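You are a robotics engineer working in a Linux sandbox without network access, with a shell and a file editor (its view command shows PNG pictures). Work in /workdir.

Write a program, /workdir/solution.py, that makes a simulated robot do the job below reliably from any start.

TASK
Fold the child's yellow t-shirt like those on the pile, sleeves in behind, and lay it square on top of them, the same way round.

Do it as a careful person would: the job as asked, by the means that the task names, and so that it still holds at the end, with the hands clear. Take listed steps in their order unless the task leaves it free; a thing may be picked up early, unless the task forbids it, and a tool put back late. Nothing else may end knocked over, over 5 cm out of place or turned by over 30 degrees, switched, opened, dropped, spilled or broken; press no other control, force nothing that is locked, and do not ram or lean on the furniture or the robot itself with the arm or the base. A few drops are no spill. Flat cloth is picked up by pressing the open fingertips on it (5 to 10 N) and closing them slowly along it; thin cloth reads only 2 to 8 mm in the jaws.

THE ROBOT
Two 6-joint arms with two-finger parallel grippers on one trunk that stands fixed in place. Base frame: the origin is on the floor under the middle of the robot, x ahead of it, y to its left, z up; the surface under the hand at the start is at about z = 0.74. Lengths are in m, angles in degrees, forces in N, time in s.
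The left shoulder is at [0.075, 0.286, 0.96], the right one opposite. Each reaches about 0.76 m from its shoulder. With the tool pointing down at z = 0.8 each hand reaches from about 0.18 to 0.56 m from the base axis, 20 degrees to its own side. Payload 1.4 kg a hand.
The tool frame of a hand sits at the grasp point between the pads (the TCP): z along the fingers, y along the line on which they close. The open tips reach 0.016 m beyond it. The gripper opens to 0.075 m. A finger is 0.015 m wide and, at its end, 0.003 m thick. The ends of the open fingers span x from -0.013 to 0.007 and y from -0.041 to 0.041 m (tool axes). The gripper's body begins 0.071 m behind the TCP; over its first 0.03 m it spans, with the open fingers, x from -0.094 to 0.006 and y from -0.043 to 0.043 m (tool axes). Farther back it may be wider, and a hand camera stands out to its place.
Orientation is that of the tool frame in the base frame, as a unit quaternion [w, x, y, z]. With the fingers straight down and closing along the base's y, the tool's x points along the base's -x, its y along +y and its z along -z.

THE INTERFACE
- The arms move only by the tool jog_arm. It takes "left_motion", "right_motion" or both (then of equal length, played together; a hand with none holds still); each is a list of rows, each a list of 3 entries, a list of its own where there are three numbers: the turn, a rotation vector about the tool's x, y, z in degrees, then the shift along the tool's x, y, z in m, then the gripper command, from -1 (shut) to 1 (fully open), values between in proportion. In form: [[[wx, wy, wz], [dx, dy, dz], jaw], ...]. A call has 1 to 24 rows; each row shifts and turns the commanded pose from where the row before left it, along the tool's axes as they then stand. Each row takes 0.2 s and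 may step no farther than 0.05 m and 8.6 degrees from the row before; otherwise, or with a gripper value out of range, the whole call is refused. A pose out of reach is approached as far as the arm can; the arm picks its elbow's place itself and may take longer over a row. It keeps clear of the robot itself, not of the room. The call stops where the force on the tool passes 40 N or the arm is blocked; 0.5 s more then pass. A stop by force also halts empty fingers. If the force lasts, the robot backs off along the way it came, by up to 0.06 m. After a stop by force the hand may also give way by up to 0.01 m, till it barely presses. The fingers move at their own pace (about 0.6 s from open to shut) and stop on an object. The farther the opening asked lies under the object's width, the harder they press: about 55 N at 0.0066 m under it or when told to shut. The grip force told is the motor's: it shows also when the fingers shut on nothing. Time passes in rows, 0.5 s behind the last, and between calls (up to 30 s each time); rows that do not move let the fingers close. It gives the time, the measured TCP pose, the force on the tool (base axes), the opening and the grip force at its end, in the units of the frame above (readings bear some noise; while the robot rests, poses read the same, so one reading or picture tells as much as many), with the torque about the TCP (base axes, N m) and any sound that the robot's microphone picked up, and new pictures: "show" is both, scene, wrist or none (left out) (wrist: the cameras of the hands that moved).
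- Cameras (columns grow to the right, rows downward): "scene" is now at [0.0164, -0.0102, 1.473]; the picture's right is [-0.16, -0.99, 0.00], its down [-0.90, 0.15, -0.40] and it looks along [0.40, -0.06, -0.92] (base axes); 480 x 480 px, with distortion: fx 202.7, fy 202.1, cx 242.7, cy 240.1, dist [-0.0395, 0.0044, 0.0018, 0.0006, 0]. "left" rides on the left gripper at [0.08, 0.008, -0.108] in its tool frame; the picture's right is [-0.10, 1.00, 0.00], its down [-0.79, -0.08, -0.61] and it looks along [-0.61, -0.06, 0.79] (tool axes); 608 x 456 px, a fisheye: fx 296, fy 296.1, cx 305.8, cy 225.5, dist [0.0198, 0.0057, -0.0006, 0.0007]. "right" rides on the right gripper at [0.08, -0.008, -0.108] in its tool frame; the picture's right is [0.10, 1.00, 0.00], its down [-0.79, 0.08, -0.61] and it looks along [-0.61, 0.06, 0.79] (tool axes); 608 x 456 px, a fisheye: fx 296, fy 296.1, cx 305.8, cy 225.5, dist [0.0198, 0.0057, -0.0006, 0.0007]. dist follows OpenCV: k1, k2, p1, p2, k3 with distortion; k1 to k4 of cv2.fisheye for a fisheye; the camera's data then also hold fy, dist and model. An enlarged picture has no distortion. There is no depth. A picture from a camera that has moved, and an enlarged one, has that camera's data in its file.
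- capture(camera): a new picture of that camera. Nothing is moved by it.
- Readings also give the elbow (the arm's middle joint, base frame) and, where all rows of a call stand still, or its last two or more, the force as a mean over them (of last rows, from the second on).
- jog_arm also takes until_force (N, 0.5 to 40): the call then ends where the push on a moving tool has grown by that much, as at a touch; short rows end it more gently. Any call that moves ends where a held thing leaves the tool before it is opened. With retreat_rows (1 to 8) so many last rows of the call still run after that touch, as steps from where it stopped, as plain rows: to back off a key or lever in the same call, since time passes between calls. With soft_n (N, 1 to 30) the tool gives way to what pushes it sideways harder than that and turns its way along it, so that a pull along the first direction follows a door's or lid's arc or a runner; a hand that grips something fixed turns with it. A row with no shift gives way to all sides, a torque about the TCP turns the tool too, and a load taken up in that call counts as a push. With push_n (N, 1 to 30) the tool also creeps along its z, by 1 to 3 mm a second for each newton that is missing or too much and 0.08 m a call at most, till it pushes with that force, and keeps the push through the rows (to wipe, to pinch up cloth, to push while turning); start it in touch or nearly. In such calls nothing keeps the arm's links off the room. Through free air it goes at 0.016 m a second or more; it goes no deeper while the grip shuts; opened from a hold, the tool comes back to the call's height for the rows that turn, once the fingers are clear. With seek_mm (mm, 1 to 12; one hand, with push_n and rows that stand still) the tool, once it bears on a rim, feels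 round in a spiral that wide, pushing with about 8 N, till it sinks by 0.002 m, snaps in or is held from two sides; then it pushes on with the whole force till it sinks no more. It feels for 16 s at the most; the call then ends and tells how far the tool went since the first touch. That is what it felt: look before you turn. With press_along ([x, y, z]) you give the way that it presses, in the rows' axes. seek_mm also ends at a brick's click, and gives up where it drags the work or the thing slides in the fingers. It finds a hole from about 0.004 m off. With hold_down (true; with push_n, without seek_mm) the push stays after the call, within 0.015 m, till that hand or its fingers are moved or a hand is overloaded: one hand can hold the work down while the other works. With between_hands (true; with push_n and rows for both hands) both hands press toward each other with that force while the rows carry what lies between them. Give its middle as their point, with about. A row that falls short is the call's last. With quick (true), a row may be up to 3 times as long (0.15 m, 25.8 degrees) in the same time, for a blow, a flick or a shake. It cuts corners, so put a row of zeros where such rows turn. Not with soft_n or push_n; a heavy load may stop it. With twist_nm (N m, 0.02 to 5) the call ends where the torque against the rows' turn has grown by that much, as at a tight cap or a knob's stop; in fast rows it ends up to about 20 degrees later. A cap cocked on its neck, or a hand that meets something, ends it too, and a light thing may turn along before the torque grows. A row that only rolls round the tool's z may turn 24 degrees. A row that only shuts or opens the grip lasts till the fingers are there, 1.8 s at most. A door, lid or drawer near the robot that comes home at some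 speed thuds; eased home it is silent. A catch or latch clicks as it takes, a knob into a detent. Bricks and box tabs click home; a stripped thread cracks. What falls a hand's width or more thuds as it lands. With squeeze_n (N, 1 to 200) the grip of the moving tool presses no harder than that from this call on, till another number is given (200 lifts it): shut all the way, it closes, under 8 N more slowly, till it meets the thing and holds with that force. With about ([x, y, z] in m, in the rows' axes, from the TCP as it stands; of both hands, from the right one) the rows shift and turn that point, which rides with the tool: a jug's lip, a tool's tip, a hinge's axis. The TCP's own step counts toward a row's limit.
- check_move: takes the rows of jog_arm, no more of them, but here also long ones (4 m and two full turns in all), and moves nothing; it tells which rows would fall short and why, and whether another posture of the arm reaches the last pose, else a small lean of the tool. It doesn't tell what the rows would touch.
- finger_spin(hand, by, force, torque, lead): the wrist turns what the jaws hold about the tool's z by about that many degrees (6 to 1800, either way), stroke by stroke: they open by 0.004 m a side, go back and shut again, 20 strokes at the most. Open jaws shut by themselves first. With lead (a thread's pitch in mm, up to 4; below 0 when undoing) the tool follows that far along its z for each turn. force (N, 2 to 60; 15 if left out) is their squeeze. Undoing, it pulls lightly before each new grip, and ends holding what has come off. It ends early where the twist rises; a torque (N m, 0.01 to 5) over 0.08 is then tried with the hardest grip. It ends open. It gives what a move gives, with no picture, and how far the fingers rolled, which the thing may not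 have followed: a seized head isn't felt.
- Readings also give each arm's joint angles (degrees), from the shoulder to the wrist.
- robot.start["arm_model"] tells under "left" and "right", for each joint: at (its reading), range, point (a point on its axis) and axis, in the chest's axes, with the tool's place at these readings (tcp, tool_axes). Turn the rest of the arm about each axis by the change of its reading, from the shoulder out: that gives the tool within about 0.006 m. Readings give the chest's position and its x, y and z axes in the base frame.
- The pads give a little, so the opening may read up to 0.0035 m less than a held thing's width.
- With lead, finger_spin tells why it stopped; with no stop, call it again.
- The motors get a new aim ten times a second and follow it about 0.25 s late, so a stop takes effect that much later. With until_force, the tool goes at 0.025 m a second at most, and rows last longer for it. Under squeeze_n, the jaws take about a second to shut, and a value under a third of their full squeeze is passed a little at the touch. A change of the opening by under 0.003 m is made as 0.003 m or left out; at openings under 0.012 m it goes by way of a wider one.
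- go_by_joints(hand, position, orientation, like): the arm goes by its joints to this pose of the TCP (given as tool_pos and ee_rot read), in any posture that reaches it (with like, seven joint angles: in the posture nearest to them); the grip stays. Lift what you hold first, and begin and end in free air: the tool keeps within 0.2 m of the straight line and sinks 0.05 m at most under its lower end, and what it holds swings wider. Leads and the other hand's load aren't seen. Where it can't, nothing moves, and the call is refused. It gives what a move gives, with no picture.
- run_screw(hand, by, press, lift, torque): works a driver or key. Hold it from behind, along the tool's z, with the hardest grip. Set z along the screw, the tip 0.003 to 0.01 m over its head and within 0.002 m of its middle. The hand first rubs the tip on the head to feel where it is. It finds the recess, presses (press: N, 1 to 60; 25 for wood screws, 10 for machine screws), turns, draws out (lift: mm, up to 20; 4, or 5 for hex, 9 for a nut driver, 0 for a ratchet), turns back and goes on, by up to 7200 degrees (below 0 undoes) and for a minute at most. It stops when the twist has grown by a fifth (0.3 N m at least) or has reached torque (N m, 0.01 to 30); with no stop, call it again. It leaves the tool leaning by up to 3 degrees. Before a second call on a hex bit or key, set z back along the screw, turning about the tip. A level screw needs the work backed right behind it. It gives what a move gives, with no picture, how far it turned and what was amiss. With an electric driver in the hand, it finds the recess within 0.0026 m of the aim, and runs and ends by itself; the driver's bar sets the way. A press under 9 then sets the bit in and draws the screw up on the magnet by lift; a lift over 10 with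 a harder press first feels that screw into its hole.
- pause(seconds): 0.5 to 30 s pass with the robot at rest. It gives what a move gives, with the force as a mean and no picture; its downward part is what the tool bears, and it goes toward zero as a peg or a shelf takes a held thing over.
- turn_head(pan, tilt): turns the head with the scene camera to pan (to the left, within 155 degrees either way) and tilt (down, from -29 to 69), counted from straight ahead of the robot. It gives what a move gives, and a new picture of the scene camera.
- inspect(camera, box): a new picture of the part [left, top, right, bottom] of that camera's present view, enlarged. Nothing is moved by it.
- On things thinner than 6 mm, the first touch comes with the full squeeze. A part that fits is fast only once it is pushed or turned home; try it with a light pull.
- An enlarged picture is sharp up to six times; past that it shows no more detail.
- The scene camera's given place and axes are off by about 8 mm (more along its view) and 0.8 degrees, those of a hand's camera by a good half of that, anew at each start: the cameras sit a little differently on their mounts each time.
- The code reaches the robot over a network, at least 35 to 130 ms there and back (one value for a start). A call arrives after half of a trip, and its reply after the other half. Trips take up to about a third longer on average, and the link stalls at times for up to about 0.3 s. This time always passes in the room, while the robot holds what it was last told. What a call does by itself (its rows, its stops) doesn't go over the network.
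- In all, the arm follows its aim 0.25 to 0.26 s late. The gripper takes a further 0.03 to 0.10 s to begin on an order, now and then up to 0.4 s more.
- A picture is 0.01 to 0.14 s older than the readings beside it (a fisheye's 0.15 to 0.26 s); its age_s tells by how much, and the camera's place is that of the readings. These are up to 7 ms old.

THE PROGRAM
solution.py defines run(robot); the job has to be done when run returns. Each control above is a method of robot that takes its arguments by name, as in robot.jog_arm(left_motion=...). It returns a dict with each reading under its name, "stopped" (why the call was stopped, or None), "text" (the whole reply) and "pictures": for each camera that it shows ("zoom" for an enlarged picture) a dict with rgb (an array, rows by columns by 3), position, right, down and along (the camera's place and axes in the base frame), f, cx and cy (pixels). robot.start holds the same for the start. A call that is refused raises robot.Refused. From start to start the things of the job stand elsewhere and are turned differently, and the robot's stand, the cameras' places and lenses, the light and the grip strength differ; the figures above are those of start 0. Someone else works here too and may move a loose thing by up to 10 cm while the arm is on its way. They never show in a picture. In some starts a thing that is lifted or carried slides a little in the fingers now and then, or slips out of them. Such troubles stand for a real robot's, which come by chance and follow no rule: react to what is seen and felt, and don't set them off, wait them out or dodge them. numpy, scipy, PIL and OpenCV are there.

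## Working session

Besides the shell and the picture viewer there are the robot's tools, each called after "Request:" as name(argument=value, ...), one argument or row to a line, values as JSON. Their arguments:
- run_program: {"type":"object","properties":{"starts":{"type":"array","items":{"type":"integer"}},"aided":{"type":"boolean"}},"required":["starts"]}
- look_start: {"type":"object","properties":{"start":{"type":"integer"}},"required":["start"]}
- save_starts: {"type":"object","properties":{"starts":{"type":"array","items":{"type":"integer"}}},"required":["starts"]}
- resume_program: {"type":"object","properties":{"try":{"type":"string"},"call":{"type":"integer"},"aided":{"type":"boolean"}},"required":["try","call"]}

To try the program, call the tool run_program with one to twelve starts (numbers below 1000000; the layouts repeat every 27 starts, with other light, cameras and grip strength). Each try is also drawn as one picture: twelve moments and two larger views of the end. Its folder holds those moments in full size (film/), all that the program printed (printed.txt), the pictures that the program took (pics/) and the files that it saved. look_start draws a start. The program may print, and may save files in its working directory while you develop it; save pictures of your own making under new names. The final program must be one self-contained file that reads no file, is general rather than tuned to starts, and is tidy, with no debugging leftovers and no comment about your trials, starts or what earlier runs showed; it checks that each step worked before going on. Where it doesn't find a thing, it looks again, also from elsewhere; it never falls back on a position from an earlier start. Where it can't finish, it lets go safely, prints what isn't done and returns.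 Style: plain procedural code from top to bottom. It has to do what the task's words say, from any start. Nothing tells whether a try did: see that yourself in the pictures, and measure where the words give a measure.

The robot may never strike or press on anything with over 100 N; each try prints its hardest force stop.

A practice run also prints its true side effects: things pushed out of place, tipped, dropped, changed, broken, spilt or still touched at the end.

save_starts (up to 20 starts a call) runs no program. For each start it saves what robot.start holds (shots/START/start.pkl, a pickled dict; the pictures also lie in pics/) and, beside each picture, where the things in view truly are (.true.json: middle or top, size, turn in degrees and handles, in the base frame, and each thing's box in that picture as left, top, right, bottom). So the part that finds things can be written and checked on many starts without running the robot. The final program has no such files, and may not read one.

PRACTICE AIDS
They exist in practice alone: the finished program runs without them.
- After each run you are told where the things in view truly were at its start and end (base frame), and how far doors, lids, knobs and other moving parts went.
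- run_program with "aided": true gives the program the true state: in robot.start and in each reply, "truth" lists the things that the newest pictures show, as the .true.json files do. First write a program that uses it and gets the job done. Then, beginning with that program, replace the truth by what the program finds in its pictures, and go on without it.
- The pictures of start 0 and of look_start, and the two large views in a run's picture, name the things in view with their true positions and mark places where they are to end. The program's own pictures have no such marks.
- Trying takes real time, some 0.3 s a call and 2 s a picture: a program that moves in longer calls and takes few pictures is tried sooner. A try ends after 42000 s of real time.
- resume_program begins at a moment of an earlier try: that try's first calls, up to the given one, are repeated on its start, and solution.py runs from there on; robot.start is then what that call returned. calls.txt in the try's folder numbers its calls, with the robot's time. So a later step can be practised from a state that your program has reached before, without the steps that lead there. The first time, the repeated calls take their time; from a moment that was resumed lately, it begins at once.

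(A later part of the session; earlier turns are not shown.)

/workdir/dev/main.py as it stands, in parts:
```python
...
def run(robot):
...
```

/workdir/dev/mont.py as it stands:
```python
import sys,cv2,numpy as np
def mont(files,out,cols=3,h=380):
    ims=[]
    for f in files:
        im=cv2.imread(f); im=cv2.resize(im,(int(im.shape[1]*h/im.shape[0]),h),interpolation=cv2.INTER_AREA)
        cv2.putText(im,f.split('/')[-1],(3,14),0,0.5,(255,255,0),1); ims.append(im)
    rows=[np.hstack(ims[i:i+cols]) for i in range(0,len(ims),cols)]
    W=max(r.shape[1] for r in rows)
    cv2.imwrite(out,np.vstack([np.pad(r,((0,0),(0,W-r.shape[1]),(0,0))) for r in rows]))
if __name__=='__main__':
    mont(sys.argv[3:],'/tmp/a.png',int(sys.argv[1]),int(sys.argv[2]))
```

```bash
cd /workdir && for s in 18 17 19 10; do echo "=== $s"; python3 - <<EOF
import re
L=open('runs/025_start$s/log.txt').read().split('\n')
out=[];keep=False;n=0
for l in L:
    if l.startswith('#'):
        keep='push_pile' in l and 'stand_aside' not in l
        if keep and 'STOP' in l: out.append(l)
    elif 'find_pile' in l: out.append(l); n+=1
    elif keep: out.append(l)
    if n>=2: break
print('\n'.join(o[:120] for o in out[:44]))
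EOF
done; ls runs/025_start18/film
```

```text
=== 18
   > find_pile {'middle': [0.53, -0.546], 'heading': -18.435, 'length': 0.23, 'width': 0.198}
     r p=[ 0.47  -0.68   0.867] e=[-6.  2.  0.] F=[0.2, 0.9, 0.7] w=16.3
     r p=[ 0.489 -0.669  0.783] e=[ 8. -0.  4.] F=[-2.4, 3.3, 0.8] w=19.4
     r p=[ 0.49  -0.645  0.768] e=[-0.  0. -1.] F=[-1.0, -0.4, 0.7] w=22.4
     r p=[ 0.534 -0.579  0.764] e=[ 1. -5. -3.] F=[-2.3, 2.6, 1.2] w=19.4
     r p=[ 0.553 -0.491  0.767] e=[-0.  2.  0.] F=[2.8, -3.4, 1.5] w=16.7
     r p=[ 0.531 -0.412  0.769] e=[-0.  4.  1.] F=[2.0, -0.8, 0.8] w=75.1
     r p=[ 0.499 -0.349  0.774] e=[-7.  1.  5.] F=[1.0, -3.7, 8.1] w=74.8
     r p=[ 0.519 -0.385  0.869] e=[  5.  -1. -10.] F=[0.7, 0.4, -0.7] w=75.1
   > find_pile {'middle': [0.558, -0.261], 'heading': -14.036, 'length': 0.229, 'width': 0.201}
=== 17
   > find_pile {'middle': [0.528, -0.486], 'heading': 9.462, 'length': 0.223, 'width': 0.185}
     r p=[ 0.538 -0.616  0.867] e=[-5.  2.  2.] F=[0.4, 1.1, 0.2] w=18.2
     r p=[ 0.554 -0.612  0.781] e=[12. -7.  3.] F=[-0.3, -0.8, 1.1] w=21.1
     r p=[ 0.539 -0.584  0.768] e=[ 1. -2. -1.] F=[1.1, -1.3, 1.3] w=18.2
     r p=[ 0.531 -0.507  0.769] e=[-0. -1.  2.] F=[-2.9, 2.9, -0.4] w=20.2
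     r p=[ 0.513 -0.428  0.774] e=[7. 2. 5.] F=[4.3, -3.7, 6.3] w=75.0
     r p=[ 0.482 -0.354  0.775] e=[-1. -1.  6.] F=[2.0, -4.8, 12.9] w=75.0
     r p=[ 0.491 -0.383  0.866] e=[  2.   4. -12.] F=[-0.4, -0.3, -0.9] w=75.0
   > find_pile {'middle': [0.503, -0.236], 'heading': 1.848, 'length': 0.222, 'width': 0.19}
=== 19
   > find_pile {'middle': [0.533, -0.372], 'heading': 24.624, 'length': 0.233, 'width': 0.193}
     r p=[ 0.579 -0.498  0.865] e=[-6.  2. -0.] F=[-1.4, 0.0, 0.2] w=21.1
     r p=[ 0.592 -0.494  0.779] e=[13. -5.  1.] F=[-3.8, 1.2, -0.5] w=19.2
     r p=[ 0.57  -0.469  0.77 ] e=[ 1. -1.  1.] F=[0.6, 0.0, 0.3] w=19.2
     r p=[ 0.54  -0.394  0.773] e=[4. 3. 5.] F=[-3.9, 1.7, 2.0] w=74.9
     r p=[ 0.524 -0.361  0.774] e=[  7. -10.   6.] F=[3.1, -9.3, 17.5] w=74.9
     r p=[ 0.522 -0.378  0.863] e=[ -3.   7. -16.] F=[-0.3, 0.0, -1.3] w=74.9
   > find_pile {'middle': [0.509, -0.275], 'heading': 17.354, 'length': 0.233, 'width': 0.194}
=== 10
   > find_pile {'middle': [0.536, -0.319], 'heading': -22.62, 'length': 0.217, 'width': 0.192}
     r p=[ 0.479 -0.451  0.871] e=[-2.  0.  3.] F=[0.8, 0.2, 0.3] w=74.6
     r p=[ 0.49  -0.438  0.781] e=[ 4. -1.  1.] F=[-1.2, -0.3, 0.5] w=74.6
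     r p=[ 0.496 -0.413  0.771] e=[-0.  2.  1.] F=[-1.5, -0.2, 1.4] w=74.6
     r p=[ 0.546 -0.357  0.768] e=[ 5. -3. -1.] F=[-4.7, 1.0, 0.9] w=74.6
     r p=[ 0.543 -0.39   0.874] e=[ 7. -2. -5.] F=[-0.9, 0.2, 0.3] w=74.6
   > find_pile {'middle': [0.56, -0.256], 'heading': -5.194, 'length': 0.218, 'width': 0.189}
00_0s.png
01_10s.png
02_32s.png
03_44s.png
04_59s.png
05_71s.png
06_92s.png
07_107s.png
08_122s.png
09_137s.png
10_163s.png
11_174s.png
```

```bash
cd /workdir && for d in runs/023_start11 runs/024_start0 runs/021_start0 runs/017_start0 runs/018_start0 runs/019_start0 runs/020_start0; do echo $d; grep -h "real" $d/log.txt | tail -2 | cut -c1-120; done; nproc; grep -h "^#" runs/025_start0/log.txt | awk '{print $1,$3,$4,$5}' | sed -n '4,24p;57,72p' | tr '\n' ';'
```

```text
runs/023_start11
runs/024_start0
runs/021_start0
runs/017_start0
[released] t=98.0 real=1488 stop=None
real 1594.422720193863 104.9
runs/018_start0
runs/019_start0
[clamped] t=66.4 real=1678 stop=None
[carried] t=68.1 real=1693 stop=None
runs/020_start0
2
#4 take<take_fold_line<fold_sleeves t=10.8 real=29;#5 take<take_fold_line<fold_sleeves t=11.9 real=34;#6 take<take_fold_line<fold_sleeves t=13.0 real=37;#7 hand_error<take<take_fold_line t=None real=40;#8 pinch<take<take_fold_line t=14.5 real=44;#9 pinch<take<take_fold_line t=17.9 real=214;#10 take_fold_line<fold_sleeves t=19.5 real=319;#11 take<take_fold_line<fold_sleeves t=23.8 real=571;#12 take<take_fold_line<fold_sleeves t=24.9 real=622;#13 hand_error<take<take_fold_line t=None real=628;#14 pinch<take<take_fold_line t=26.4 real=698;#15 pinch<take<take_fold_line t=30.0 real=863;#16 carry_cloth<fold_sleeves t=35.4 real=1205;#17 carry_cloth<fold_sleeves t=36.1 real=1251;#18 carry_cloth<fold_sleeves t=38.5 real=1390;#19 carry_cloth<fold_sleeves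 t=41.3 real=1569;#20 set_jaws<fold_sleeves t=47.1 real=1910;#21 fold_sleeves t=48.3 real=1961;#22 stand_aside<fold_sleeves t=53.2 real=1973;#23 look<search<look_at_strip t=None real=1976;#24 look<search t=None real=1977;#57 look<search<look_at_strip t=None real=2175;#58 take<fold_onto_pile t=123.0 real=2185;#59 take<fold_onto_pile t=124.6 real=2188;#60 take<fold_onto_pile t=125.7 real=2190;#61 hand_error<take<fold_onto_pile t=None real=2192;#62 hand_error<take<fold_onto_pile t=None real=2194;#63 pinch<take<fold_onto_pile t=127.3 real=2200;#64 pinch<take<fold_onto_pile t=130.3 real=2261;#65 carry_cloth<fold_onto_pile t=133.7 real=2339;#66 carry_cloth<fold_onto_pile t=136.6 real=2443;#67 set_jaws<fold_onto_pile t=137.7 real=2485;#68 fold_onto_pile t=138.9 real=2509;#69 stand_aside<fold_onto_pile t=144.4 real=2523;#70 stand_aside<fold_onto_pile t=145.8 real=2527;#71 look<search<return_pile t=None real=2529;#72 carry_pile<return_pile t=149.5 real=2535;
```

```bash
cd /workdir && for s in 0 3 5 9 10 11 14 17 18 19 23 24; do echo -n "$s: "; grep -A1 "jog_arm pinch<take<take_fold_line" runs/025_start$s/log.txt | grep "p=" | awk 'NR%2==0' | sed 's/e=.*F=/F=/' | tr -s ' ' | tr '\n' ';'; grep "hand_error (" runs/025_start$s/log.txt | sed 's/array//g; s/.*hand_error//' | sed "s/'ok', ('[a-z]*', //" >/dev/null; echo; done; grep -h "> hand_error" runs/025_start*/log.txt | sed 's/array//g; s/.*hand_error//' | tr -s ' ' | head -40
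```

```text
0:  r p=[0.192 0.025 0.76 ] F=[1.1, -0.9, 10.9] w=3.0; l p=[0.548 0.044 0.756] F=[-3.9, 1.6, 9.9] w=3.5;
3:  r p=[0.289 0.087 0.761] F=[-1.0, -1.8, 9.5] w=3.1; l p=[0.649 0.087 0.769] F=[-0.6, 1.6, 8.0] w=3.6;
5:  r p=[0.227 0.073 0.763] F=[2.1, 1.4, 9.3] w=3.2; l p=[0.582 0.102 0.757] F=[-1.1, 0.8, 8.3] w=3.2;
9:  r p=[0.22 0.117 0.76 ] F=[3.0, 1.8, 11.1] w=5.8; l p=[0.571 0.133 0.76 ] F=[-1.2, -0.5, 11.8] w=3.4;
10:  r p=[0.362 0.184 0.764] F=[-0.2, 1.0, 10.4] w=3.9; l p=[0.71 0.2 0.754] F=[-5.6, 1.1, 8.6] w=3.4;
11:  r p=[ 0.242 -0.02 0.76 ] F=[1.0, -0.7, 8.1] w=4.5; l p=[ 0.607 -0.034 0.766] F=[-1.7, 1.2, 9.5] w=4.8;
14:  r p=[0.239 0.181 0.764] F=[0.7, -0.8, 8.6] w=3.2; l p=[0.593 0.172 0.753] F=[-4.6, 1.0, 9.0] w=4.3;
17:  r p=[0.312 0.009 0.758] F=[-1.0, -1.5, 9.1] w=3.1; l p=[ 0.661 -0.002 0.763] F=[-4.0, 3.2, 6.5] w=2.7;
18:  r p=[ 0.316 -0.005 0.757] F=[-1.4, -3.2, 6.2] w=3.1; l p=[ 0.656 -0.008 0.757] F=[-1.3, 1.1, 9.9] w=2.7;
19:  r p=[0.268 0.183 0.763] F=[1.4, 1.5, 9.8] w=3.5; l p=[0.632 0.198 0.752] F=[-3.6, -0.6, 10.0] w=4.5;
23:  r p=[0.278 0.217 0.771] F=[-1.1, -5.3, 6.4] w=2.7; l p=[0.626 0.195 0.754] F=[-3.0, 0.1, 8.5] w=3.4;
24:  r p=[0.209 0.071 0.761] F=[1.5, -2.8, 9.4] w=5.9; l p=[0.574 0.082 0.745] F=[-4.0, 0.3, 8.9] w=2.5; l p=[0.558 0.086 0.765] F=[0.3, 0.4, 0.7] w=58.2;
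 ('right', 'ok', (([ 1., 5., -1.]), ([ 0.6, -1.1, 6.1]), ([0.93, 0.61])))
 ('left', 'ok', (([10., -7., 3.]), ([-0.6, 1.1, -1.9]), ([0.99, 0.46])))
 ('left', 'ok', (([ -2., -21., -11.]), ([-4.9, -4.4, -0.1]), ([1. , 0.58])))
 ('right', 'ok', (([ 5., 19., -3.]), ([-8.3, -4.4, 2.6]), ([0.99, 1.08])))
 ('right', 'ok', (([-15., 2., 2.]), ([-0.9, 1.4, 1.7]), ([0.98, 0.4 ])))
 ('left', 'ok', (([5., 1., 1.]), ([-2.5, -0.1, 2.5]), ([1. , 0.29])))
 ('right', 'ok', (([ -3., -10., 1.]), ([ 2.3, -0.1, -0.5]), ([1. , 0.28])))
 ('left', 'ok', (([-6., 2., -1.]), ([-0.6, 4.9, -0.4]), ([1. , 0.41])))
 ('right', 'ok', (([ -1., -12., 1.]), ([-1.3, -0.7, -2.4]), ([0.99, 0.45])))
 ('left', 'ok', (([ 15., -15., 4.]), ([ 0.3, 0.6, -4.6]), ([1. , 0.48])))
 ('left', 'ok', (([-1., -2., 1.]), ([-3.2, -4.1, 0. ]), ([0.99, 0.99])))
 ('right', 'ok', (([-10., -27., -2.]), ([-2.6, -1.3, -1.4]), ([0.98, 0.82])))
 ('right', 'ok', (([ 5., 19., -1.]), ([ 0. , -0.3, -2.4]), ([1. , 0.39])))
 ('left', 'ok', (([-1., 6., -6.]), ([ 5.4, -0.8, -0.1]), ([1. , 0.37])))
 ('right', 'ok', (([ 4., -20., 0.]), ([-0.9, 3. , 1. ]), ([0.99, 0.37])))
 ('left', 'ok', (([ -8., -22., -4.]), ([ 3.6, -2. , -0.4]), ([1. , 0.47])))
 ('right', 'ok', (([21., -9., -4.]), ([-2.9, -1.1, 1.9]), ([0.79, 0.56])))
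 ('left', 'ok', (([ 24., -22., 5.]), ([ 0.1, 0.4, -4. ]), ([1. , 0.47])))
 ('left', 'ok', (([10., 0., -8.]), ([-2.8, -1.4, -2.2]), ([0.97, 0.54])))
 ('right', 'ok', (([ 10., -27., -0.]), ([-3.5, -3.7, 0.7]), ([1. , 0.35])))
 ('right', 'ok', (([ -4., -26., -6.]), ([-9.3, 3.2, -0.2]), ([0.67, 0.53])))
 ('left', 'ok', (([13., -4., -0.]), ([-0.2, -0.4, -0.6]), ([1. , 0.43])))
 ('right', 'ok', (([ 8., -12., -4.]), ([-0. , -1.4, -0.6]), ([1. , 0.47])))
 ('left', 'BAD', (([ 41., -35., 3.]), ([-3.5, -0.3, 1.2]), ([1. , 0.5])))
 ('left', 'ok', (([ 11., -9., -14.]), ([-1.9, -0.4, 0.9]), ([0.94, 1.22])))
 ('right', 'ok', (([ 13., -21., -4.]), ([-0.3, -0.7, -1.7]), ([0.97, 0.37])))
 ('right', 'ok', (([ 2., -6., -5.]), ([-0.6, 0.3, -0.5]), ([0.97, 0.43])))
 ('left', 'ok', (([12., 4., -8.]), ([-0.2, 3.3, 0.2]), ([1. , 0.46])))
 ('right', 'ok', (([-2., 3., -3.]), ([ 1.1, -2.7, -0.8]), ([0.98, 0.44])))
 ('left', 'ok', (([ 9., -4., -1.]), ([-1.1, 2.9, -0.7]), ([0.97, 0.74])))
 ('right', 'ok', (([ 3., -2., 1.]), ([-0.6, -2. , -1.9]), ([1. , 0.39])))
 ('left', 'ok', (([19., -2., 2.]), ([ 0.2, 4.1, -3.2]), ([1. , 0.67])))
```

```bash
cd /workdir && tail -12 runs/019_start1/log.txt | cut -c1-200; tail -5 runs/019_start1/printed.txt | cut -c1-300; ls runs/019_start1/pics | tail -5; grep -h PILE runs/019_start0/log.txt runs/018_start0/log.txt runs/017_start0/log.txt | cut -c1-120; cat dev/mk.py; sed -n 1,200p dev/dry2.py | cut -c1-220
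```

```text
planned (array([ 0.4107, -0.2341]), np.float64(3.7082088760560663))
PILE [0.383, -0.237, 0.771] 3.0 [0.396, -0.236, 0.75] 4.0
[beside] t=51.2 real=1833 stop=None
   l p=[ 0.3695 -0.1127  0.7772] err_mm=[-4.2  3.6  2.6] rot=[ 0.6  0.4 -0.8] F=[-1.7, 1.6, 0.9] w=0.0 g=39.2
   r p=[ 0.3813 -0.3553  0.7769] err_mm=[-5.   2.7  2.3] rot=[0.9 0.9 1.3] F=[0.3, 0.6, 1.3] w=0.0 g=36.5
[clamped] t=52.0 real=1839 stop=None
   l p=[ 0.3723 -0.1342  0.7672] err_mm=[-2.3 -0.9  0.6] rot=[-0.5  0.3 -0.6] F=[-1.9, 1.6, 1.3] w=0.0 g=39.2
   r p=[ 0.3833 -0.3405  0.765 ] err_mm=[-2.1  0.5 -1.6] rot=[0.  0.7 0.1] F=[1.2, -1.7, -0.4] w=0.0 g=35.9
[carried] t=55.4 real=1868 stop=None
   l p=[ 0.3087 -0.1182  0.7591] err_mm=[ 10.6 -25.4  -7.5] rot=[ 0.9  1.2 -1. ] F=[0.4, 0.5, 0.0] w=0.0 g=39.2
   r p=[ 0.4598 -0.1981  0.7667] err_mm=[-7.2 16.1  1. ] rot=[-2.6 -1.2 -0.8] F=[-2.7, -2.5, 0.2] w=0.0 g=36.1
planned [ 0.385 -0.15 ] 55
                                                                                            ~~~~~^^^^^^^
  File "solution.py", line 249, in ptrue
    T=things(look_r(robot)); t=T['folded teal t-shirt']; note('PILE',t['centre'],t['yaw']+90,T['folded white t-shirt']['centre'],T['folded white t-shirt']['yaw']+90)
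                               ~^^^^^^^^^^^^^^^^^^^^^^^
KeyError: 'folded teal t-shirt'
023_zoom.png
036_zoom.json
036_zoom.png
048_zoom.json
048_zoom.png
PILE [0.407, -0.523, 0.771] 10.0 [0.418, -0.511, 0.75] 7.0
PILE [0.362, -0.254, 0.771] 18.0 [0.371, -0.249, 0.75] 16.0
PILE [0.367, -0.193, 0.771] 61.0 [0.363, -0.186, 0.75] 59.0
PILE [0.407, -0.523, 0.771] 10.0 [0.418, -0.511, 0.75] 7.0
PILE [0.309, -0.239, 0.771] 57.0 [0.317, -0.238, 0.75] 54.0
PILE [0.309, -0.239, 0.771] 57.0 [0.317, -0.238, 0.75] 54.0
PILE [0.309, -0.239, 0.771] 57.0 [0.317, -0.238, 0.75] 54.0
PILE [0.303, -0.269, 0.771] 51.0 [0.317, -0.24, 0.75] 53.0
import sys,pickle,glob
sig={}
for f in glob.glob('shots/*/start.pkl'):
    d=pickle.load(open(f,'rb')); sig[tuple(d['left_tool_pos'][:2]+d['right_tool_pos'][:2])]=int(f.split('/')[1])
src=''.join(open(f).read() for f in sys.argv[1:])
src+=f"\nSIG={sig}\ndef which(robot):\n    d=robot.start; k=np.array(d['left_tool_pos'][:2]+d['right_tool_pos'][:2])\n    return min((np.abs(np.array(a)-k).sum(),b) for a,b in SIG.items())[1]\n"
open('solution.py','w').write(src)
# dry run of dev/main.py with ideal perception; optional probe output
import sys,pickle,json,os,traceback,numpy as np
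sys.path.insert(0,'/workdir/dev')
from scipy.spatial.transform import Rotation as Rot
from geo import truthof,trueframe
from ik import ik
import main as M
np.set_printoptions(precision=3,suppress=True,linewidth=170)
def homeof(n):
    for k in range(n%27,330,27):
        if os.path.exists(f'/workdir/shots/{k}'):
            t=truthof(k).get('folded teal t-shirt')
            if t: return np.array(t['centre'][:2]),t['yaw']+90
    return {0:(np.array([0.41,-0.52]),10),26:(np.array([0.55,-0.45]),0)}.get(n,(np.array([0.45,-0.55]),0))
CALLS=[]; RNG=np.random.default_rng(len(sys.argv))
class Fake:
    class Refused(Exception): pass
    def __init__(s,n):
        s.start=pickle.load(open(f'/workdir/shots/{n}/start.pkl','rb')); s.r=dict(s.start,text=''); s.n=0; s.num=n; s.bad=[]
    def jog_arm(s,**k):
        r=dict(s.r); s.n+=1; rows=[]
        f=sys._getframe(1); names=[]
        while f: names.append(f.f_code.co_name); f=f.f_back
        tag='/'.join([a for a in names if a not in('jog','try_move','move','carry_cloth','<module>','run','dry')][:2])
        n=len(k.get('left_motion') or k['right_motion']); assert 1<=n<=24
        for i in range(n):
            for h in ['left','right']:
                if h+'_motion' not in k: continue
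                q=r[h+'_ee_rot']; R=Rot.from_quat([q[1],q[2],q[3],q[0]]); p=np.array(r[h+'_tool_pos'])
                w,d,j=k[h+'_motion'][i]
                assert np.linalg.norm(w)<8.6 and np.linalg.norm(d)<0.05 and -1<=j<=1,(w,d,j)
                p=p+R.apply(d); R=R*Rot.from_rotvec(w,degrees=True)
                a,dd=ik(h,p,R.as_matrix())
                if dd>0.5155 or abs(a[3])>88 or abs(a[5])>118 or a[2]>175 or not 2<a[4]<178: s.bad.append(f'{s.n} {tag} {h} {p.round(3)} {a.round(0)} {dd:.3f}')
                q=R.as_quat(); r[h+'_ee_rot']=[q[3],*q[:3]]; r[h+'_tool_pos']=p.tolist(); r[h+'_grip_width']=max(0.0035,(j+1)*0.0375)
            if i%4==3 or i==n-1: rows.append([np.round(r[h+x],4).tolist() for h in('left','right') for x in('_tool_pos','_ee_rot')])
        CALLS.append((s.num,tag,rows))
        r['time_s']+=n*0.2+0.6; s.r=r; return r
    def turn_head(s,**k): return s.r
    def pause(s,**k): return s.r
push,carry=M.push_pile,M.carry_pile
def dry(n,verbose=False):
    f=Fake(n); c,u,v=trueframe(truthof(n)['yellow t-shirt']); mid,hd=homeof(n); P={'middle':mid,'heading':hd,'length':0.229,'width':0.189}; ops=[]
    hem=np.array([max(0.375,c[0]+0.075),0.035]); a,b=M.axes(M.LANE)
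    pts=hem+np.stack(np.mgrid[0:0.43:0.004,-0.095:0.096:0.005],-1).reshape(-1,2)@np.array([a,b])
    def search(robot,finder,name,*near):
        if finder is M.find_shirt: return {'hem':c,'heading':M.bearing(u)}
        if finder is M.find_strip: return {'hem':hem,'heading':M.LANE,'length':0.43,'widths':np.full(9,0.19),'points':pts}
        return dict(P)
    def pp(robot,size,way,places):
        push(robot,size,way,places); P['middle'],P['heading']=places[-1]; ops.append(f"push{P['middle'].round(2)}{P['heading']:.0f}")
    def cp(robot,size,pile,goal,gh):
        carry(robot,size,pile,goal,gh); P['middle']=goal; P['heading']=gh-0.1*(gh-pile['heading']); ops.append(f"carry{P['middle'].round(2)}{P['heading']:.0f}")
    M.search=search; M.push_pile=pp; M.carry_pile=cp; M.hand_error=lambda *a:(RNG.uniform(-1,1,2)*0.02*('-e' in sys.argv),np.eye(3))
    try: M.run(f); e=''
    except M.Unfinished as x: e='UNFINISHED '+str(x)
    print(n,mid.round(2),round(hd),'t',round(f.r['time_s']),'bad',len(f.bad),e,' '.join(ops) if verbose else len(ops))
    seen=set()
    for b in f.bad:
        k=b.split()[0]
        if k not in seen: seen.add(k); print('     ',b)
if __name__=='__main__':
    args=[a for a in sys.argv[1:] if a[0]!='-']
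    for n in map(int,args) if args else range(27): dry(n,'-v' in sys.argv)
    if '-p' in sys.argv:
        CALLS=[c for c in CALLS if '-s' not in sys.argv or any(a in c[1] for a in('take','sleeves'))]
        open('/workdir/solution.py','w').write(open('/workdir/dev/lib0.py').read()+f"\nCALLS={CALLS}\n"+'''
def run(robot):
    init(robot); bad=0
    def P(p,q): return (p,Rot.from_quat([q[1],q[2],q[3],q[0]]).as_matrix())
    for i,(n,tag,rows) in enumerate(CALLS):
        if i and CALLS[i-1][0]==n: rows=CALLS[i-1][2][-1:]+rows
        r0=rows[0]; rows=[[[0.3,0.45,1.0],[0,0,1,0],[0.3,-0.3,1.0],[0,0,1,0]],[[0.3,0.45,1.0],[0,0,1,0],r0[2],r0[3]]]+rows
        ks=[dict(left=P(r[0],r[1]),right=P(r[2],r[3])) for r in rows]
        try: t=check(robot,*ks)['text']
        except Exception as e: t='short ERR '+str(e)
        if 'short' in t: bad+=1; note(n,i,tag,len(ks),t[:330],'\\n     ',[(r[0],r[2]) for r in rows])
    note('bad',bad,'of',len(CALLS))
''')
```

```bash
cd /workdir && python3 dev/mont.py 4 360 runs/025_start0/pics/074_zoom.png runs/025_start0/pics/079_left.png runs/025_start0/pics/083_left.png runs/025_start0/pics/085_left.png runs/025_start0/pics/091_zoom.png runs/025_start0/pics/080_right.png runs/025_start0/pics/083_right.png runs/025_start0/pics/085_right.png; grep -A12 "#63 " runs/025_start0/log.txt | cut -c1-110; ls runs/025_start0/film
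```

```text
#63 jog_arm pinch<take<fold_onto_pile t=127.3 real=2200
     l p=[0.469 0.287 0.766] e=[-4. -3.  2.] F=[-0.9, -0.3, 1.4] w=50.4
     r p=[0.304 0.237 0.766] e=[-2.  1.  2.] F=[0.0, -1.0, 2.1] w=50.4
#64 jog_arm pinch<take<fold_onto_pile t=130.3 real=2261
     l p=[0.459 0.285 0.757] e=[-11.  -2.  -9.] F=[-0.4, 1.1, 10.5] w=4.4
     r p=[0.311 0.251 0.755] e=[  7.  14. -11.] F=[1.2, -3.5, 8.8] w=3.2
#65 jog_arm carry_cloth<fold_onto_pile t=133.7 real=2339
     l p=[0.45  0.036 0.844] e=[-5.  2. -9.] F=[-4.7, 1.8, -0.3] w=4.1
     r p=[ 0.3   -0.023  0.85 ] e=[ 0. -6. -3.] F=[2.2, 1.8, -0.5] w=3.2
#66 jog_arm carry_cloth<fold_onto_pile t=136.6 real=2443
     l p=[ 0.454 -0.168  0.806] e=[ 4.  5. -2.] F=[-4.7, 4.5, 2.0] w=4.1
     r p=[ 0.299 -0.226  0.811] e=[5. 1. 0.] F=[1.6, 1.0, 1.0] w=3.2
#67 jog_arm set_jaws<fold_onto_pile t=137.7 real=2485
00_0s.png
01_18s.png
02_30s.png
03_47s.png
04_66s.png
05_78s.png
06_101s.png
07_117s.png
08_144s.png
09_170s.png
10_190s.png
11_213s.png
```

View /tmp/a.png

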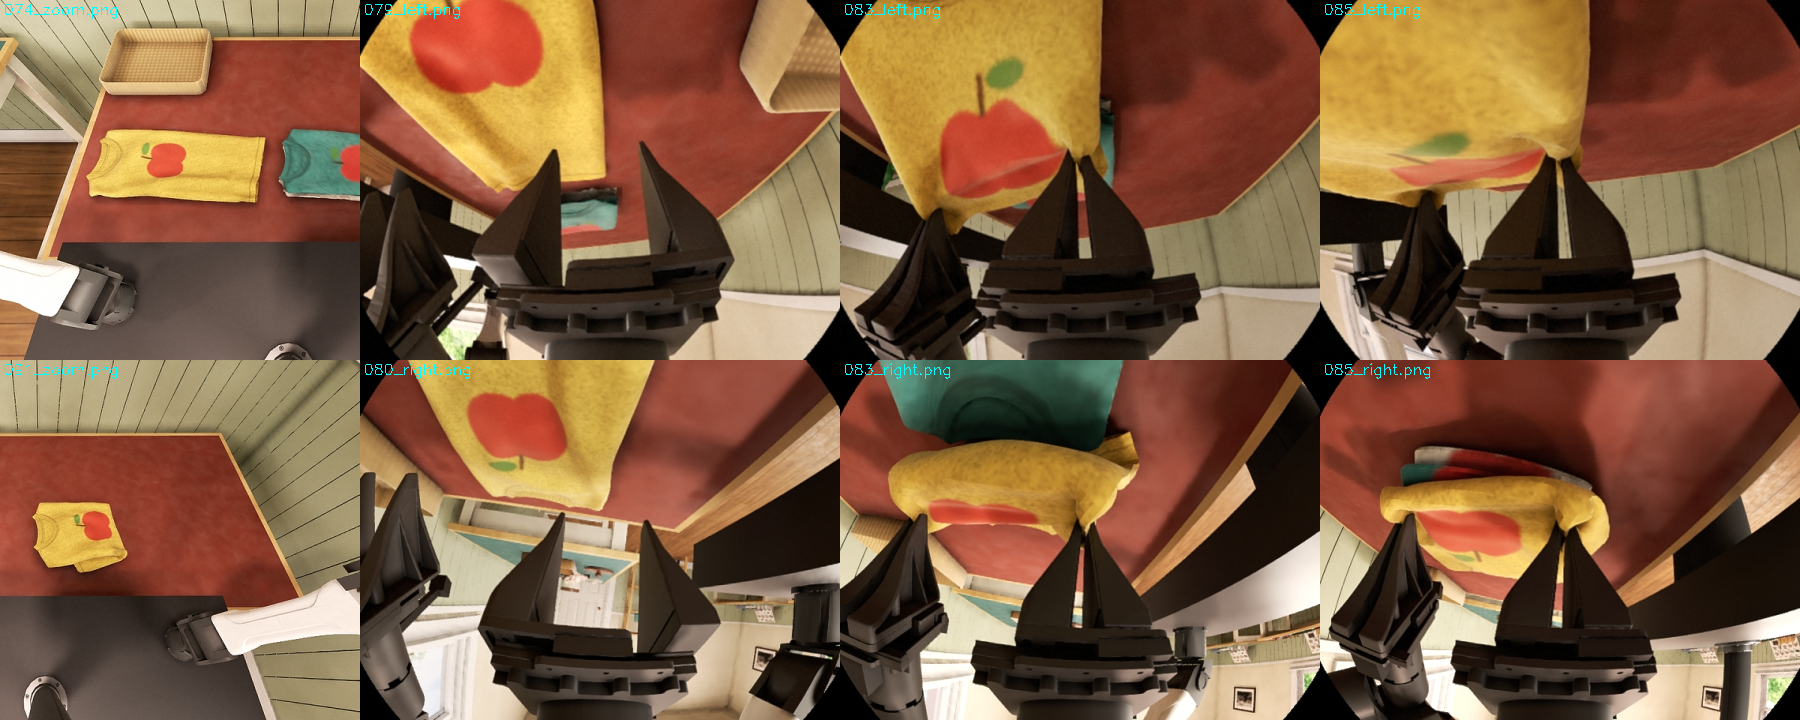

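```bash
cd /workdir && for s in 14 19 24; do echo == $s; grep -A2 "pinch<take<fold_onto_pile\|carry_cloth<fold_onto" runs/025_start$s/log.txt | grep -v "^--" | cut -c1-100 | head -15; grep "find_strip" runs/025_start$s/log.txt | tail -1 | cut -c1-200; done; python3 - <<'EOF'
import glob,subprocess
fs=[]
for s in (14,19,24):
    L=sorted(glob.glob(f'/workdir/runs/025_start{s}/pics/*_left.png')); R=sorted(glob.glob(f'/workdir/runs/025_start{s}/pics/*_right.png'))
    L=[f for f in L if int(f.split('/')[-1][:3])>40][:3]; R=[f for f in R if int(f.split('/')[-1][:3])>40][:3]
    fs+=L[1:]+R[1:]
subprocess.run(['python3','/workdir/dev/mont.py','4','330',*fs])
EOF
```

```text
== 14
#53 jog_arm pinch<take<fold_onto_pile t=114.8 real=2273
     l p=[0.465 0.256 0.765] e=[-3. -2.  1.] F=[-1.8, 0.2, 0.1] w=59.5
     r p=[0.311 0.276 0.766] e=[-0.  4.  5.] F=[-0.3, -0.4, 3.5] w=60.3
#54 jog_arm pinch<take<fold_onto_pile t=123.0 real=2487
     l p=[0.448 0.256 0.758] e=[-17.   1.  -7.] F=[-3.9, 0.6, 8.3] w=4.6
     r p=[0.324 0.291 0.764] e=[13. 15. -3.] F=[1.5, -1.5, 9.0] w=6.1
#55 jog_arm carry_cloth<fold_onto_pile t=125.5 real=2560
     l p=[0.435 0.141 0.842] e=[  1. 133. -11.] F=[-2.5, 0.3, -0.5] w=4.3
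     r p=[0.31  0.134 0.846] e=[  7. 110.  -7.] F=[3.7, 3.3, -0.2] w=5.5
#56 jog_arm carry_cloth<fold_onto_pile t=127.3 real=2629
     l p=[0.436 0.007 0.858] e=[ 1. -0.  5.] F=[-5.2, 1.9, -0.3] w=4.3
     r p=[0.308 0.021 0.853] e=[ 5. -3.  0.] F=[3.3, 1.2, 0.2] w=5.5
#57 jog_arm carry_cloth<fold_onto_pile t=130.3 real=2742
     l p=[ 0.426 -0.211  0.805] e=[ 6.  7. -1.] F=[-5.6, 5.7, 4.4] w=4.3
     r p=[ 0.295 -0.203  0.81 ] e=[ 6.  2. -2.] F=[1.8, -0.1, 0.9] w=5.5
   > find_strip {'hem': [0.367, 0.043], 'heading': 85.77, 'length': 0.419, 'widths': [0.208, 0.209, 0.203, 0.207, 0.205, 0.205, 0.201, 0.19, 0.177]}
== 19
#64 jog_arm pinch<take<fold_onto_pile t=140.8 real=2304
     l p=[0.483 0.261 0.767] e=[-2. -1.  3.] F=[-1.8, 0.1, 1.1] w=50.2
     r p=[0.294 0.277 0.767] e=[1. 4. 5.] F=[0.0, -1.6, 8.6] w=49.6
#65 jog_arm pinch<take<fold_onto_pile t=153.2 real=2615
     l p=[0.476 0.26  0.758] e=[-8. -1. -9.] F=[-2.5, 1.1, 9.4] w=2.6
     r p=[0.303 0.289 0.766] e=[10. 13. -1.] F=[1.3, -3.1, 8.7] w=6.1
#67 jog_arm pinch<take<fold_onto_pile t=156.3 real=2729
     l p=[0.503 0.262 0.782] e=[18.  1. -3.] F=[-1.7, 0.4, 1.0] w=58.2
#68 jog_arm pinch<take<fold_onto_pile t=157.3 real=2758
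     l p=[0.476 0.263 0.767] e=[-10.   2.   3.] F=[-0.4, 0.5, 0.2] w=58.2
#69 jog_arm pinch<take<fold_onto_pile t=164.7 real=3010
     l p=[0.464 0.264 0.758] e=[-12.   1.  -9.] F=[-1.7, 0.9, 10.1] w=4.2
#70 jog_arm carry_cloth<fold_onto_pile t=168.5 real=3121
     l p=[0.461 0.013 0.876] e=[-7.  0. -7.] F=[-4.2, 2.3, -0.2] w=3.8
     r p=[0.301 0.019 0.884] e=[ 1. -4.  0.] F=[2.6, 1.9, 0.7] w=6.1
   > find_strip {'hem': [0.392, 0.04], 'heading': 88.698, 'length': 0.429, 'widths': [0.216, 0.207, 0.205, 0.208, 0.21, 0.206, 0.207, 0.205, 0.198]}
== 24
#87 jog_arm pinch<take<fold_onto_pile t=172.8 real=2561
     l p=[0.475 0.266 0.766] e=[-2. -2.  2.] F=[0.9, 0.0, 1.1] w=49.6
     r p=[0.301 0.279 0.765] e=[1. 2. 3.] F=[-3.5, -3.7, 1.5] w=50.4
#88 jog_arm pinch<take<fold_onto_pile t=185.4 real=2930
     l p=[0.467 0.265 0.757] e=[-7. -0. -9.] F=[-0.5, 0.5, 9.6] w=5.9
     r p=[0.312 0.297 0.76 ] e=[10. 18. -5.] F=[-0.9, -4.2, 8.9] w=3.2
#89 jog_arm carry_cloth<fold_onto_pile t=188.6 real=3028
     l p=[0.439 0.022 0.818] e=[ -4.   3. -10.] F=[-2.9, 1.8, -0.4] w=2.9
     r p=[0.276 0.016 0.827] e=[ -3. -13.  -1.] F=[2.0, 1.2, -0.9] w=3.2
#90 jog_arm carry_cloth<fold_onto_pile t=191.6 real=3128
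     l p=[ 0.423 -0.235  0.804] e=[ 8.  5. -1.] F=[-0.4, 1.3, 1.3] w=2.9
     r p=[ 0.255 -0.234  0.81 ] e=[ 6.  3. -1.] F=[0.0, 1.2, 0.1] w=3.2
   > find_strip {'hem': [0.377, 0.043], 'heading': 83.984, 'length': 0.432, 'widths': [0.173, 0.178, 0.182, 0.187, 0.189, 0.191, 0.194, 0.19, 0.181]}
```

View /tmp/a.png

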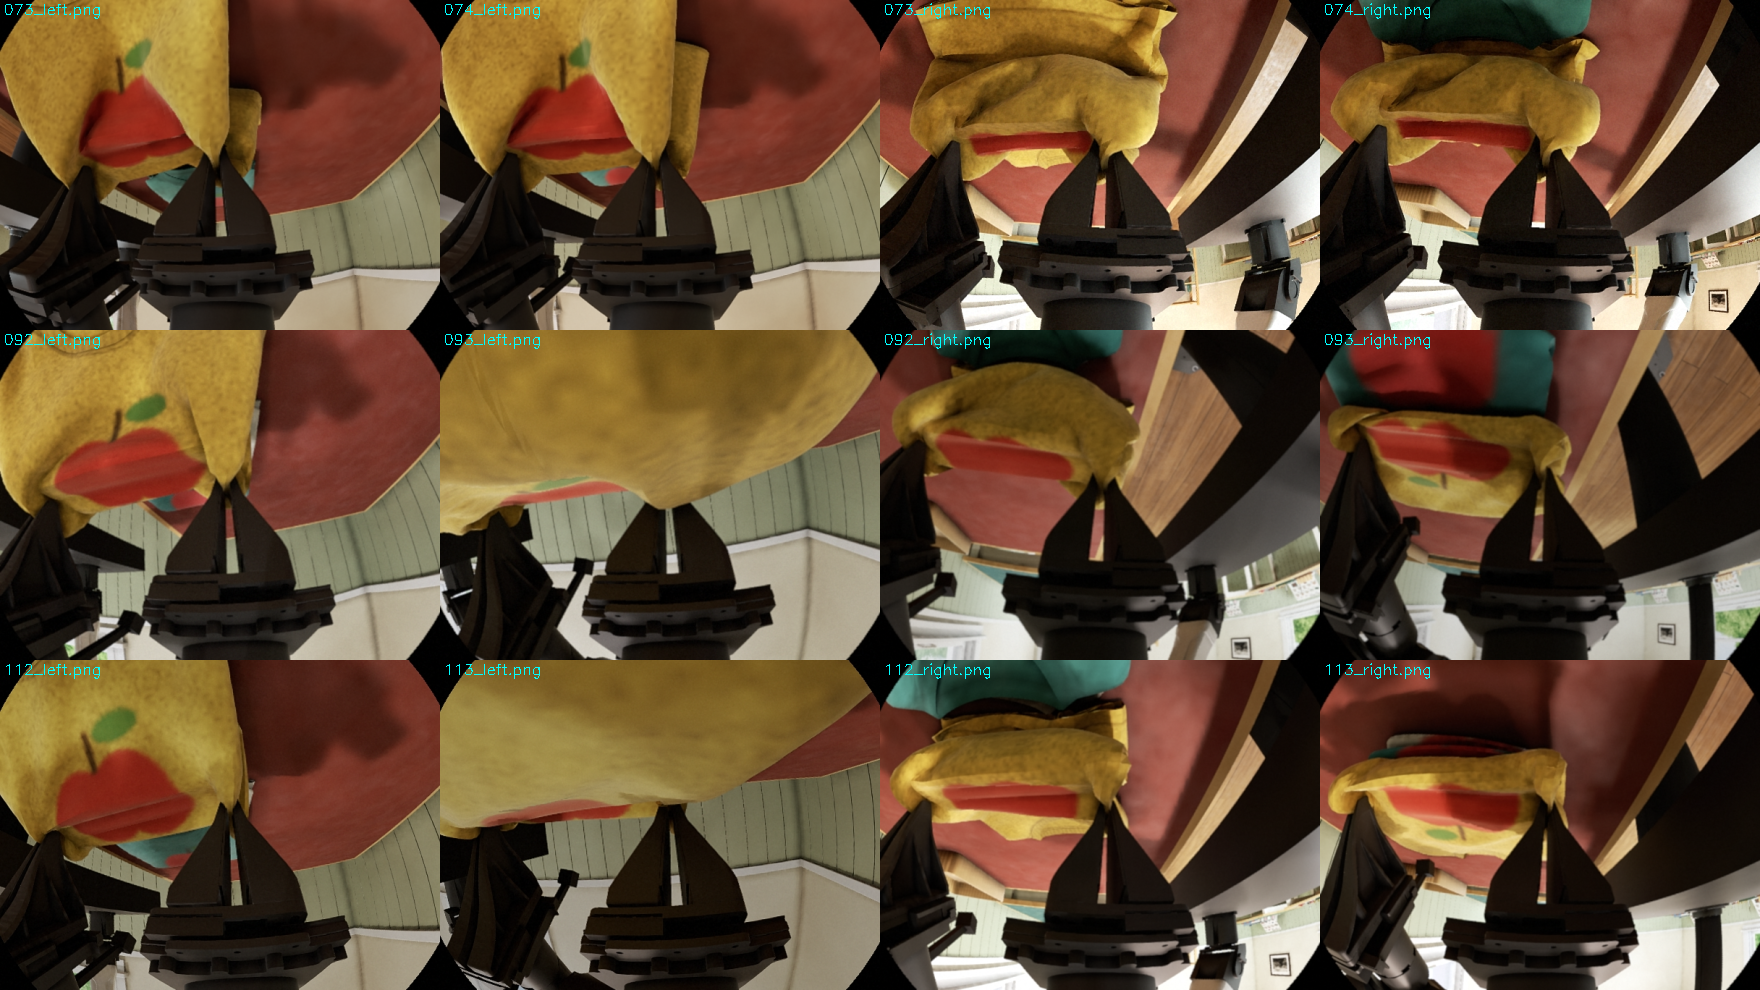

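```bash
cd /workdir && sed -n 1,56p runs/025_start23/log.txt | cut -c1-170; python3 dev/mont.py 3 480 runs/025_start23/pics/00[3-9]_zoom.png $(ls runs/025_start23/pics/*_right.png | head -2) $(ls runs/025_start23/pics/*_left.png | head -2) runs/025_start23/film/0[123]*.png
```

```text
variant 23 {'h': 0.085, 'inside': 0.0}
#1 turn_head turn_head t=1.3 real=5
#2 jog_arm stand_aside t=5.8 real=14
     l p=[0.15  0.603 0.999] e=[-0.  3. -1.] F=[-1.0, -1.6, -1.3] w=75.0
     r p=[ 0.15  -0.607  1.   ] e=[ 0. -7. -0.] F=[-0.8, 0.9, -0.7] w=75.0
#3 inspect look<search<take_fold_line t=None real=16
   > find_shirt {'hem': [0.236, 0.099], 'heading': -1.83}
#4 jog_arm take<take_fold_line<fold_sleeves t=11.1 real=29
     r p=[0.284 0.197 0.859] e=[14.  6. 23.] F=[-1.5, -3.0, 0.7] w=50.0
#5 pause take<take_fold_line<fold_sleeves t=12.2 real=32
#6 capture hand_error<take<take_fold_line t=None real=36
   > hand_error ('right', 'ok', (array([ -4., -26.,  -6.]), array([-9.3,  3.2, -0.2]), array([0.67, 0.53])))
#7 jog_arm pinch<take<take_fold_line t=13.8 real=48
     r p=[0.274 0.21  0.77 ] e=[-0. -6.  5.] F=[-0.9, 0.3, 13.3] w=50.0
#8 jog_arm pinch<take<take_fold_line t=17.4 real=269
     r p=[0.278 0.217 0.771] e=[3. 7. 1.] F=[-1.1, -5.3, 6.4] w=2.7
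#9 jog_arm take_fold_line<fold_sleeves t=18.4 real=331
     r p=[0.294 0.197 0.798] e=[  2.  -5. -13.] F=[2.1, 3.7, 0.0] w=2.7
#10 jog_arm take<take_fold_line<fold_sleeves t=22.0 real=523
     l p=[0.615 0.194 0.837] e=[-8.  2.  4.] F=[-2.6, 0.8, -0.1] w=50.0
#11 pause take<take_fold_line<fold_sleeves t=23.1 real=565
#12 capture hand_error<take<take_fold_line t=None real=571
   > hand_error ('left', 'ok', (array([13., -4., -0.]), array([-0.2, -0.4, -0.6]), array([1.  , 0.43])))
#13 jog_arm pinch<take<take_fold_line t=24.5 real=624
     l p=[0.612 0.197 0.765] e=[ 1. -0.  2.] F=[-0.7, -0.1, 1.2] w=50.0
#14 jog_arm pinch<take<take_fold_line t=28.1 real=781
     l p=[0.626 0.195 0.754] e=[ 15.  -2. -11.] F=[-3.0, 0.1, 8.5] w=3.4
#15 jog_arm carry_cloth<fold_sleeves t=33.6 real=1048
     l p=[0.344 0.4   1.113] e=[  3. -12.  -2.] F=[1.3, -3.9, 0.8] w=3.4
     r p=[0.293 0.07  1.12 ] e=[ 6. 15.  8.] F=[0.1, 2.6, -1.9] w=2.6
#16 jog_arm carry_cloth<fold_sleeves t=34.4 real=1108
     l p=[0.325 0.426 1.116] e=[ 2. -2.  1.] F=[1.2, -3.6, 1.5] w=3.4
     r p=[0.288 0.095 1.121] e=[-1.  1. -1.] F=[-0.7, 1.8, -2.2] w=2.6
#17 jog_arm carry_cloth<fold_sleeves t=36.8 real=1265
     l p=[0.521 0.416 0.947] e=[-9. -6.  5.] F=[-4.5, -10.0, -1.5] w=3.4
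     r p=[0.488 0.063 0.937] e=[1. 3. 5.] F=[-2.3, 7.6, -0.9] w=2.6
#18 jog_arm carry_cloth<fold_sleeves t=39.4 real=1449
     l p=[0.315 0.439 0.761] e=[-1. -2. -9.] F=[2.0, -15.1, 4.3] w=3.4
     r p=[0.287 0.087 0.768] e=[ 4.  9. -2.] F=[2.3, 14.0, 6.6] w=2.6
#19 jog_arm set_jaws<fold_sleeves t=40.6 real=1531
     l p=[0.331 0.482 0.768] e=[16. 43.  7.] F=[0.6, 0.0, -0.4] w=30.4
     r p=[0.273 0.031 0.769] e=[-14. -57.   1.] F=[-0.1, 0.6, 0.7] w=29.8
#20 jog_arm fold_sleeves t=42.0 real=1593
     l p=[0.298 0.45  0.863] e=[8. 7. 1.] F=[0.0, -1.3, -0.2] w=30.4
     r p=[0.259 0.083 0.855] e=[ 0.  3. -7.] F=[0.2, 0.8, -0.8] w=29.6
#21 jog_arm stand_aside<fold_sleeves t=47.4 real=1607
     l p=[0.179 0.59  0.987] e=[-1. -0. -3.] F=[1.0, -0.7, -2.2] w=30.4
     r p=[ 0.174 -0.489  0.998] e=[-6. -5.  8.] F=[-0.9, 0.1, -1.4] w=29.6
#22 jog_arm stand_aside<fold_sleeves t=48.6 real=1611
     l p=[0.15  0.599 0.999] e=[ 1. -0.  1.] F=[0.0, -1.0, -1.6] w=30.4
     r p=[ 0.143 -0.61   1.011] e=[ 0. -5. -0.] F=[-1.7, 1.4, -0.7] w=29.6
#23 inspect look<search<look_at_strip t=None real=1613
   > find_strip {'hem': [0.362, -0.022], 'heading': 91.233, 'length': 0.399, 'widths': [0.178, 0.185, 0.189, 0.19, 0.183, 0.182, 0.194, 0.206, 0.212]}
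#24 inspect look<search t=None real=1615
   > find_pile {'middle': [0.35, -0.257], 'heading': 9.866, 'length': 0.225, 'width': 0.189}
#25 jog_arm carry_pile<bring_pile t=53.1 real=1626
```

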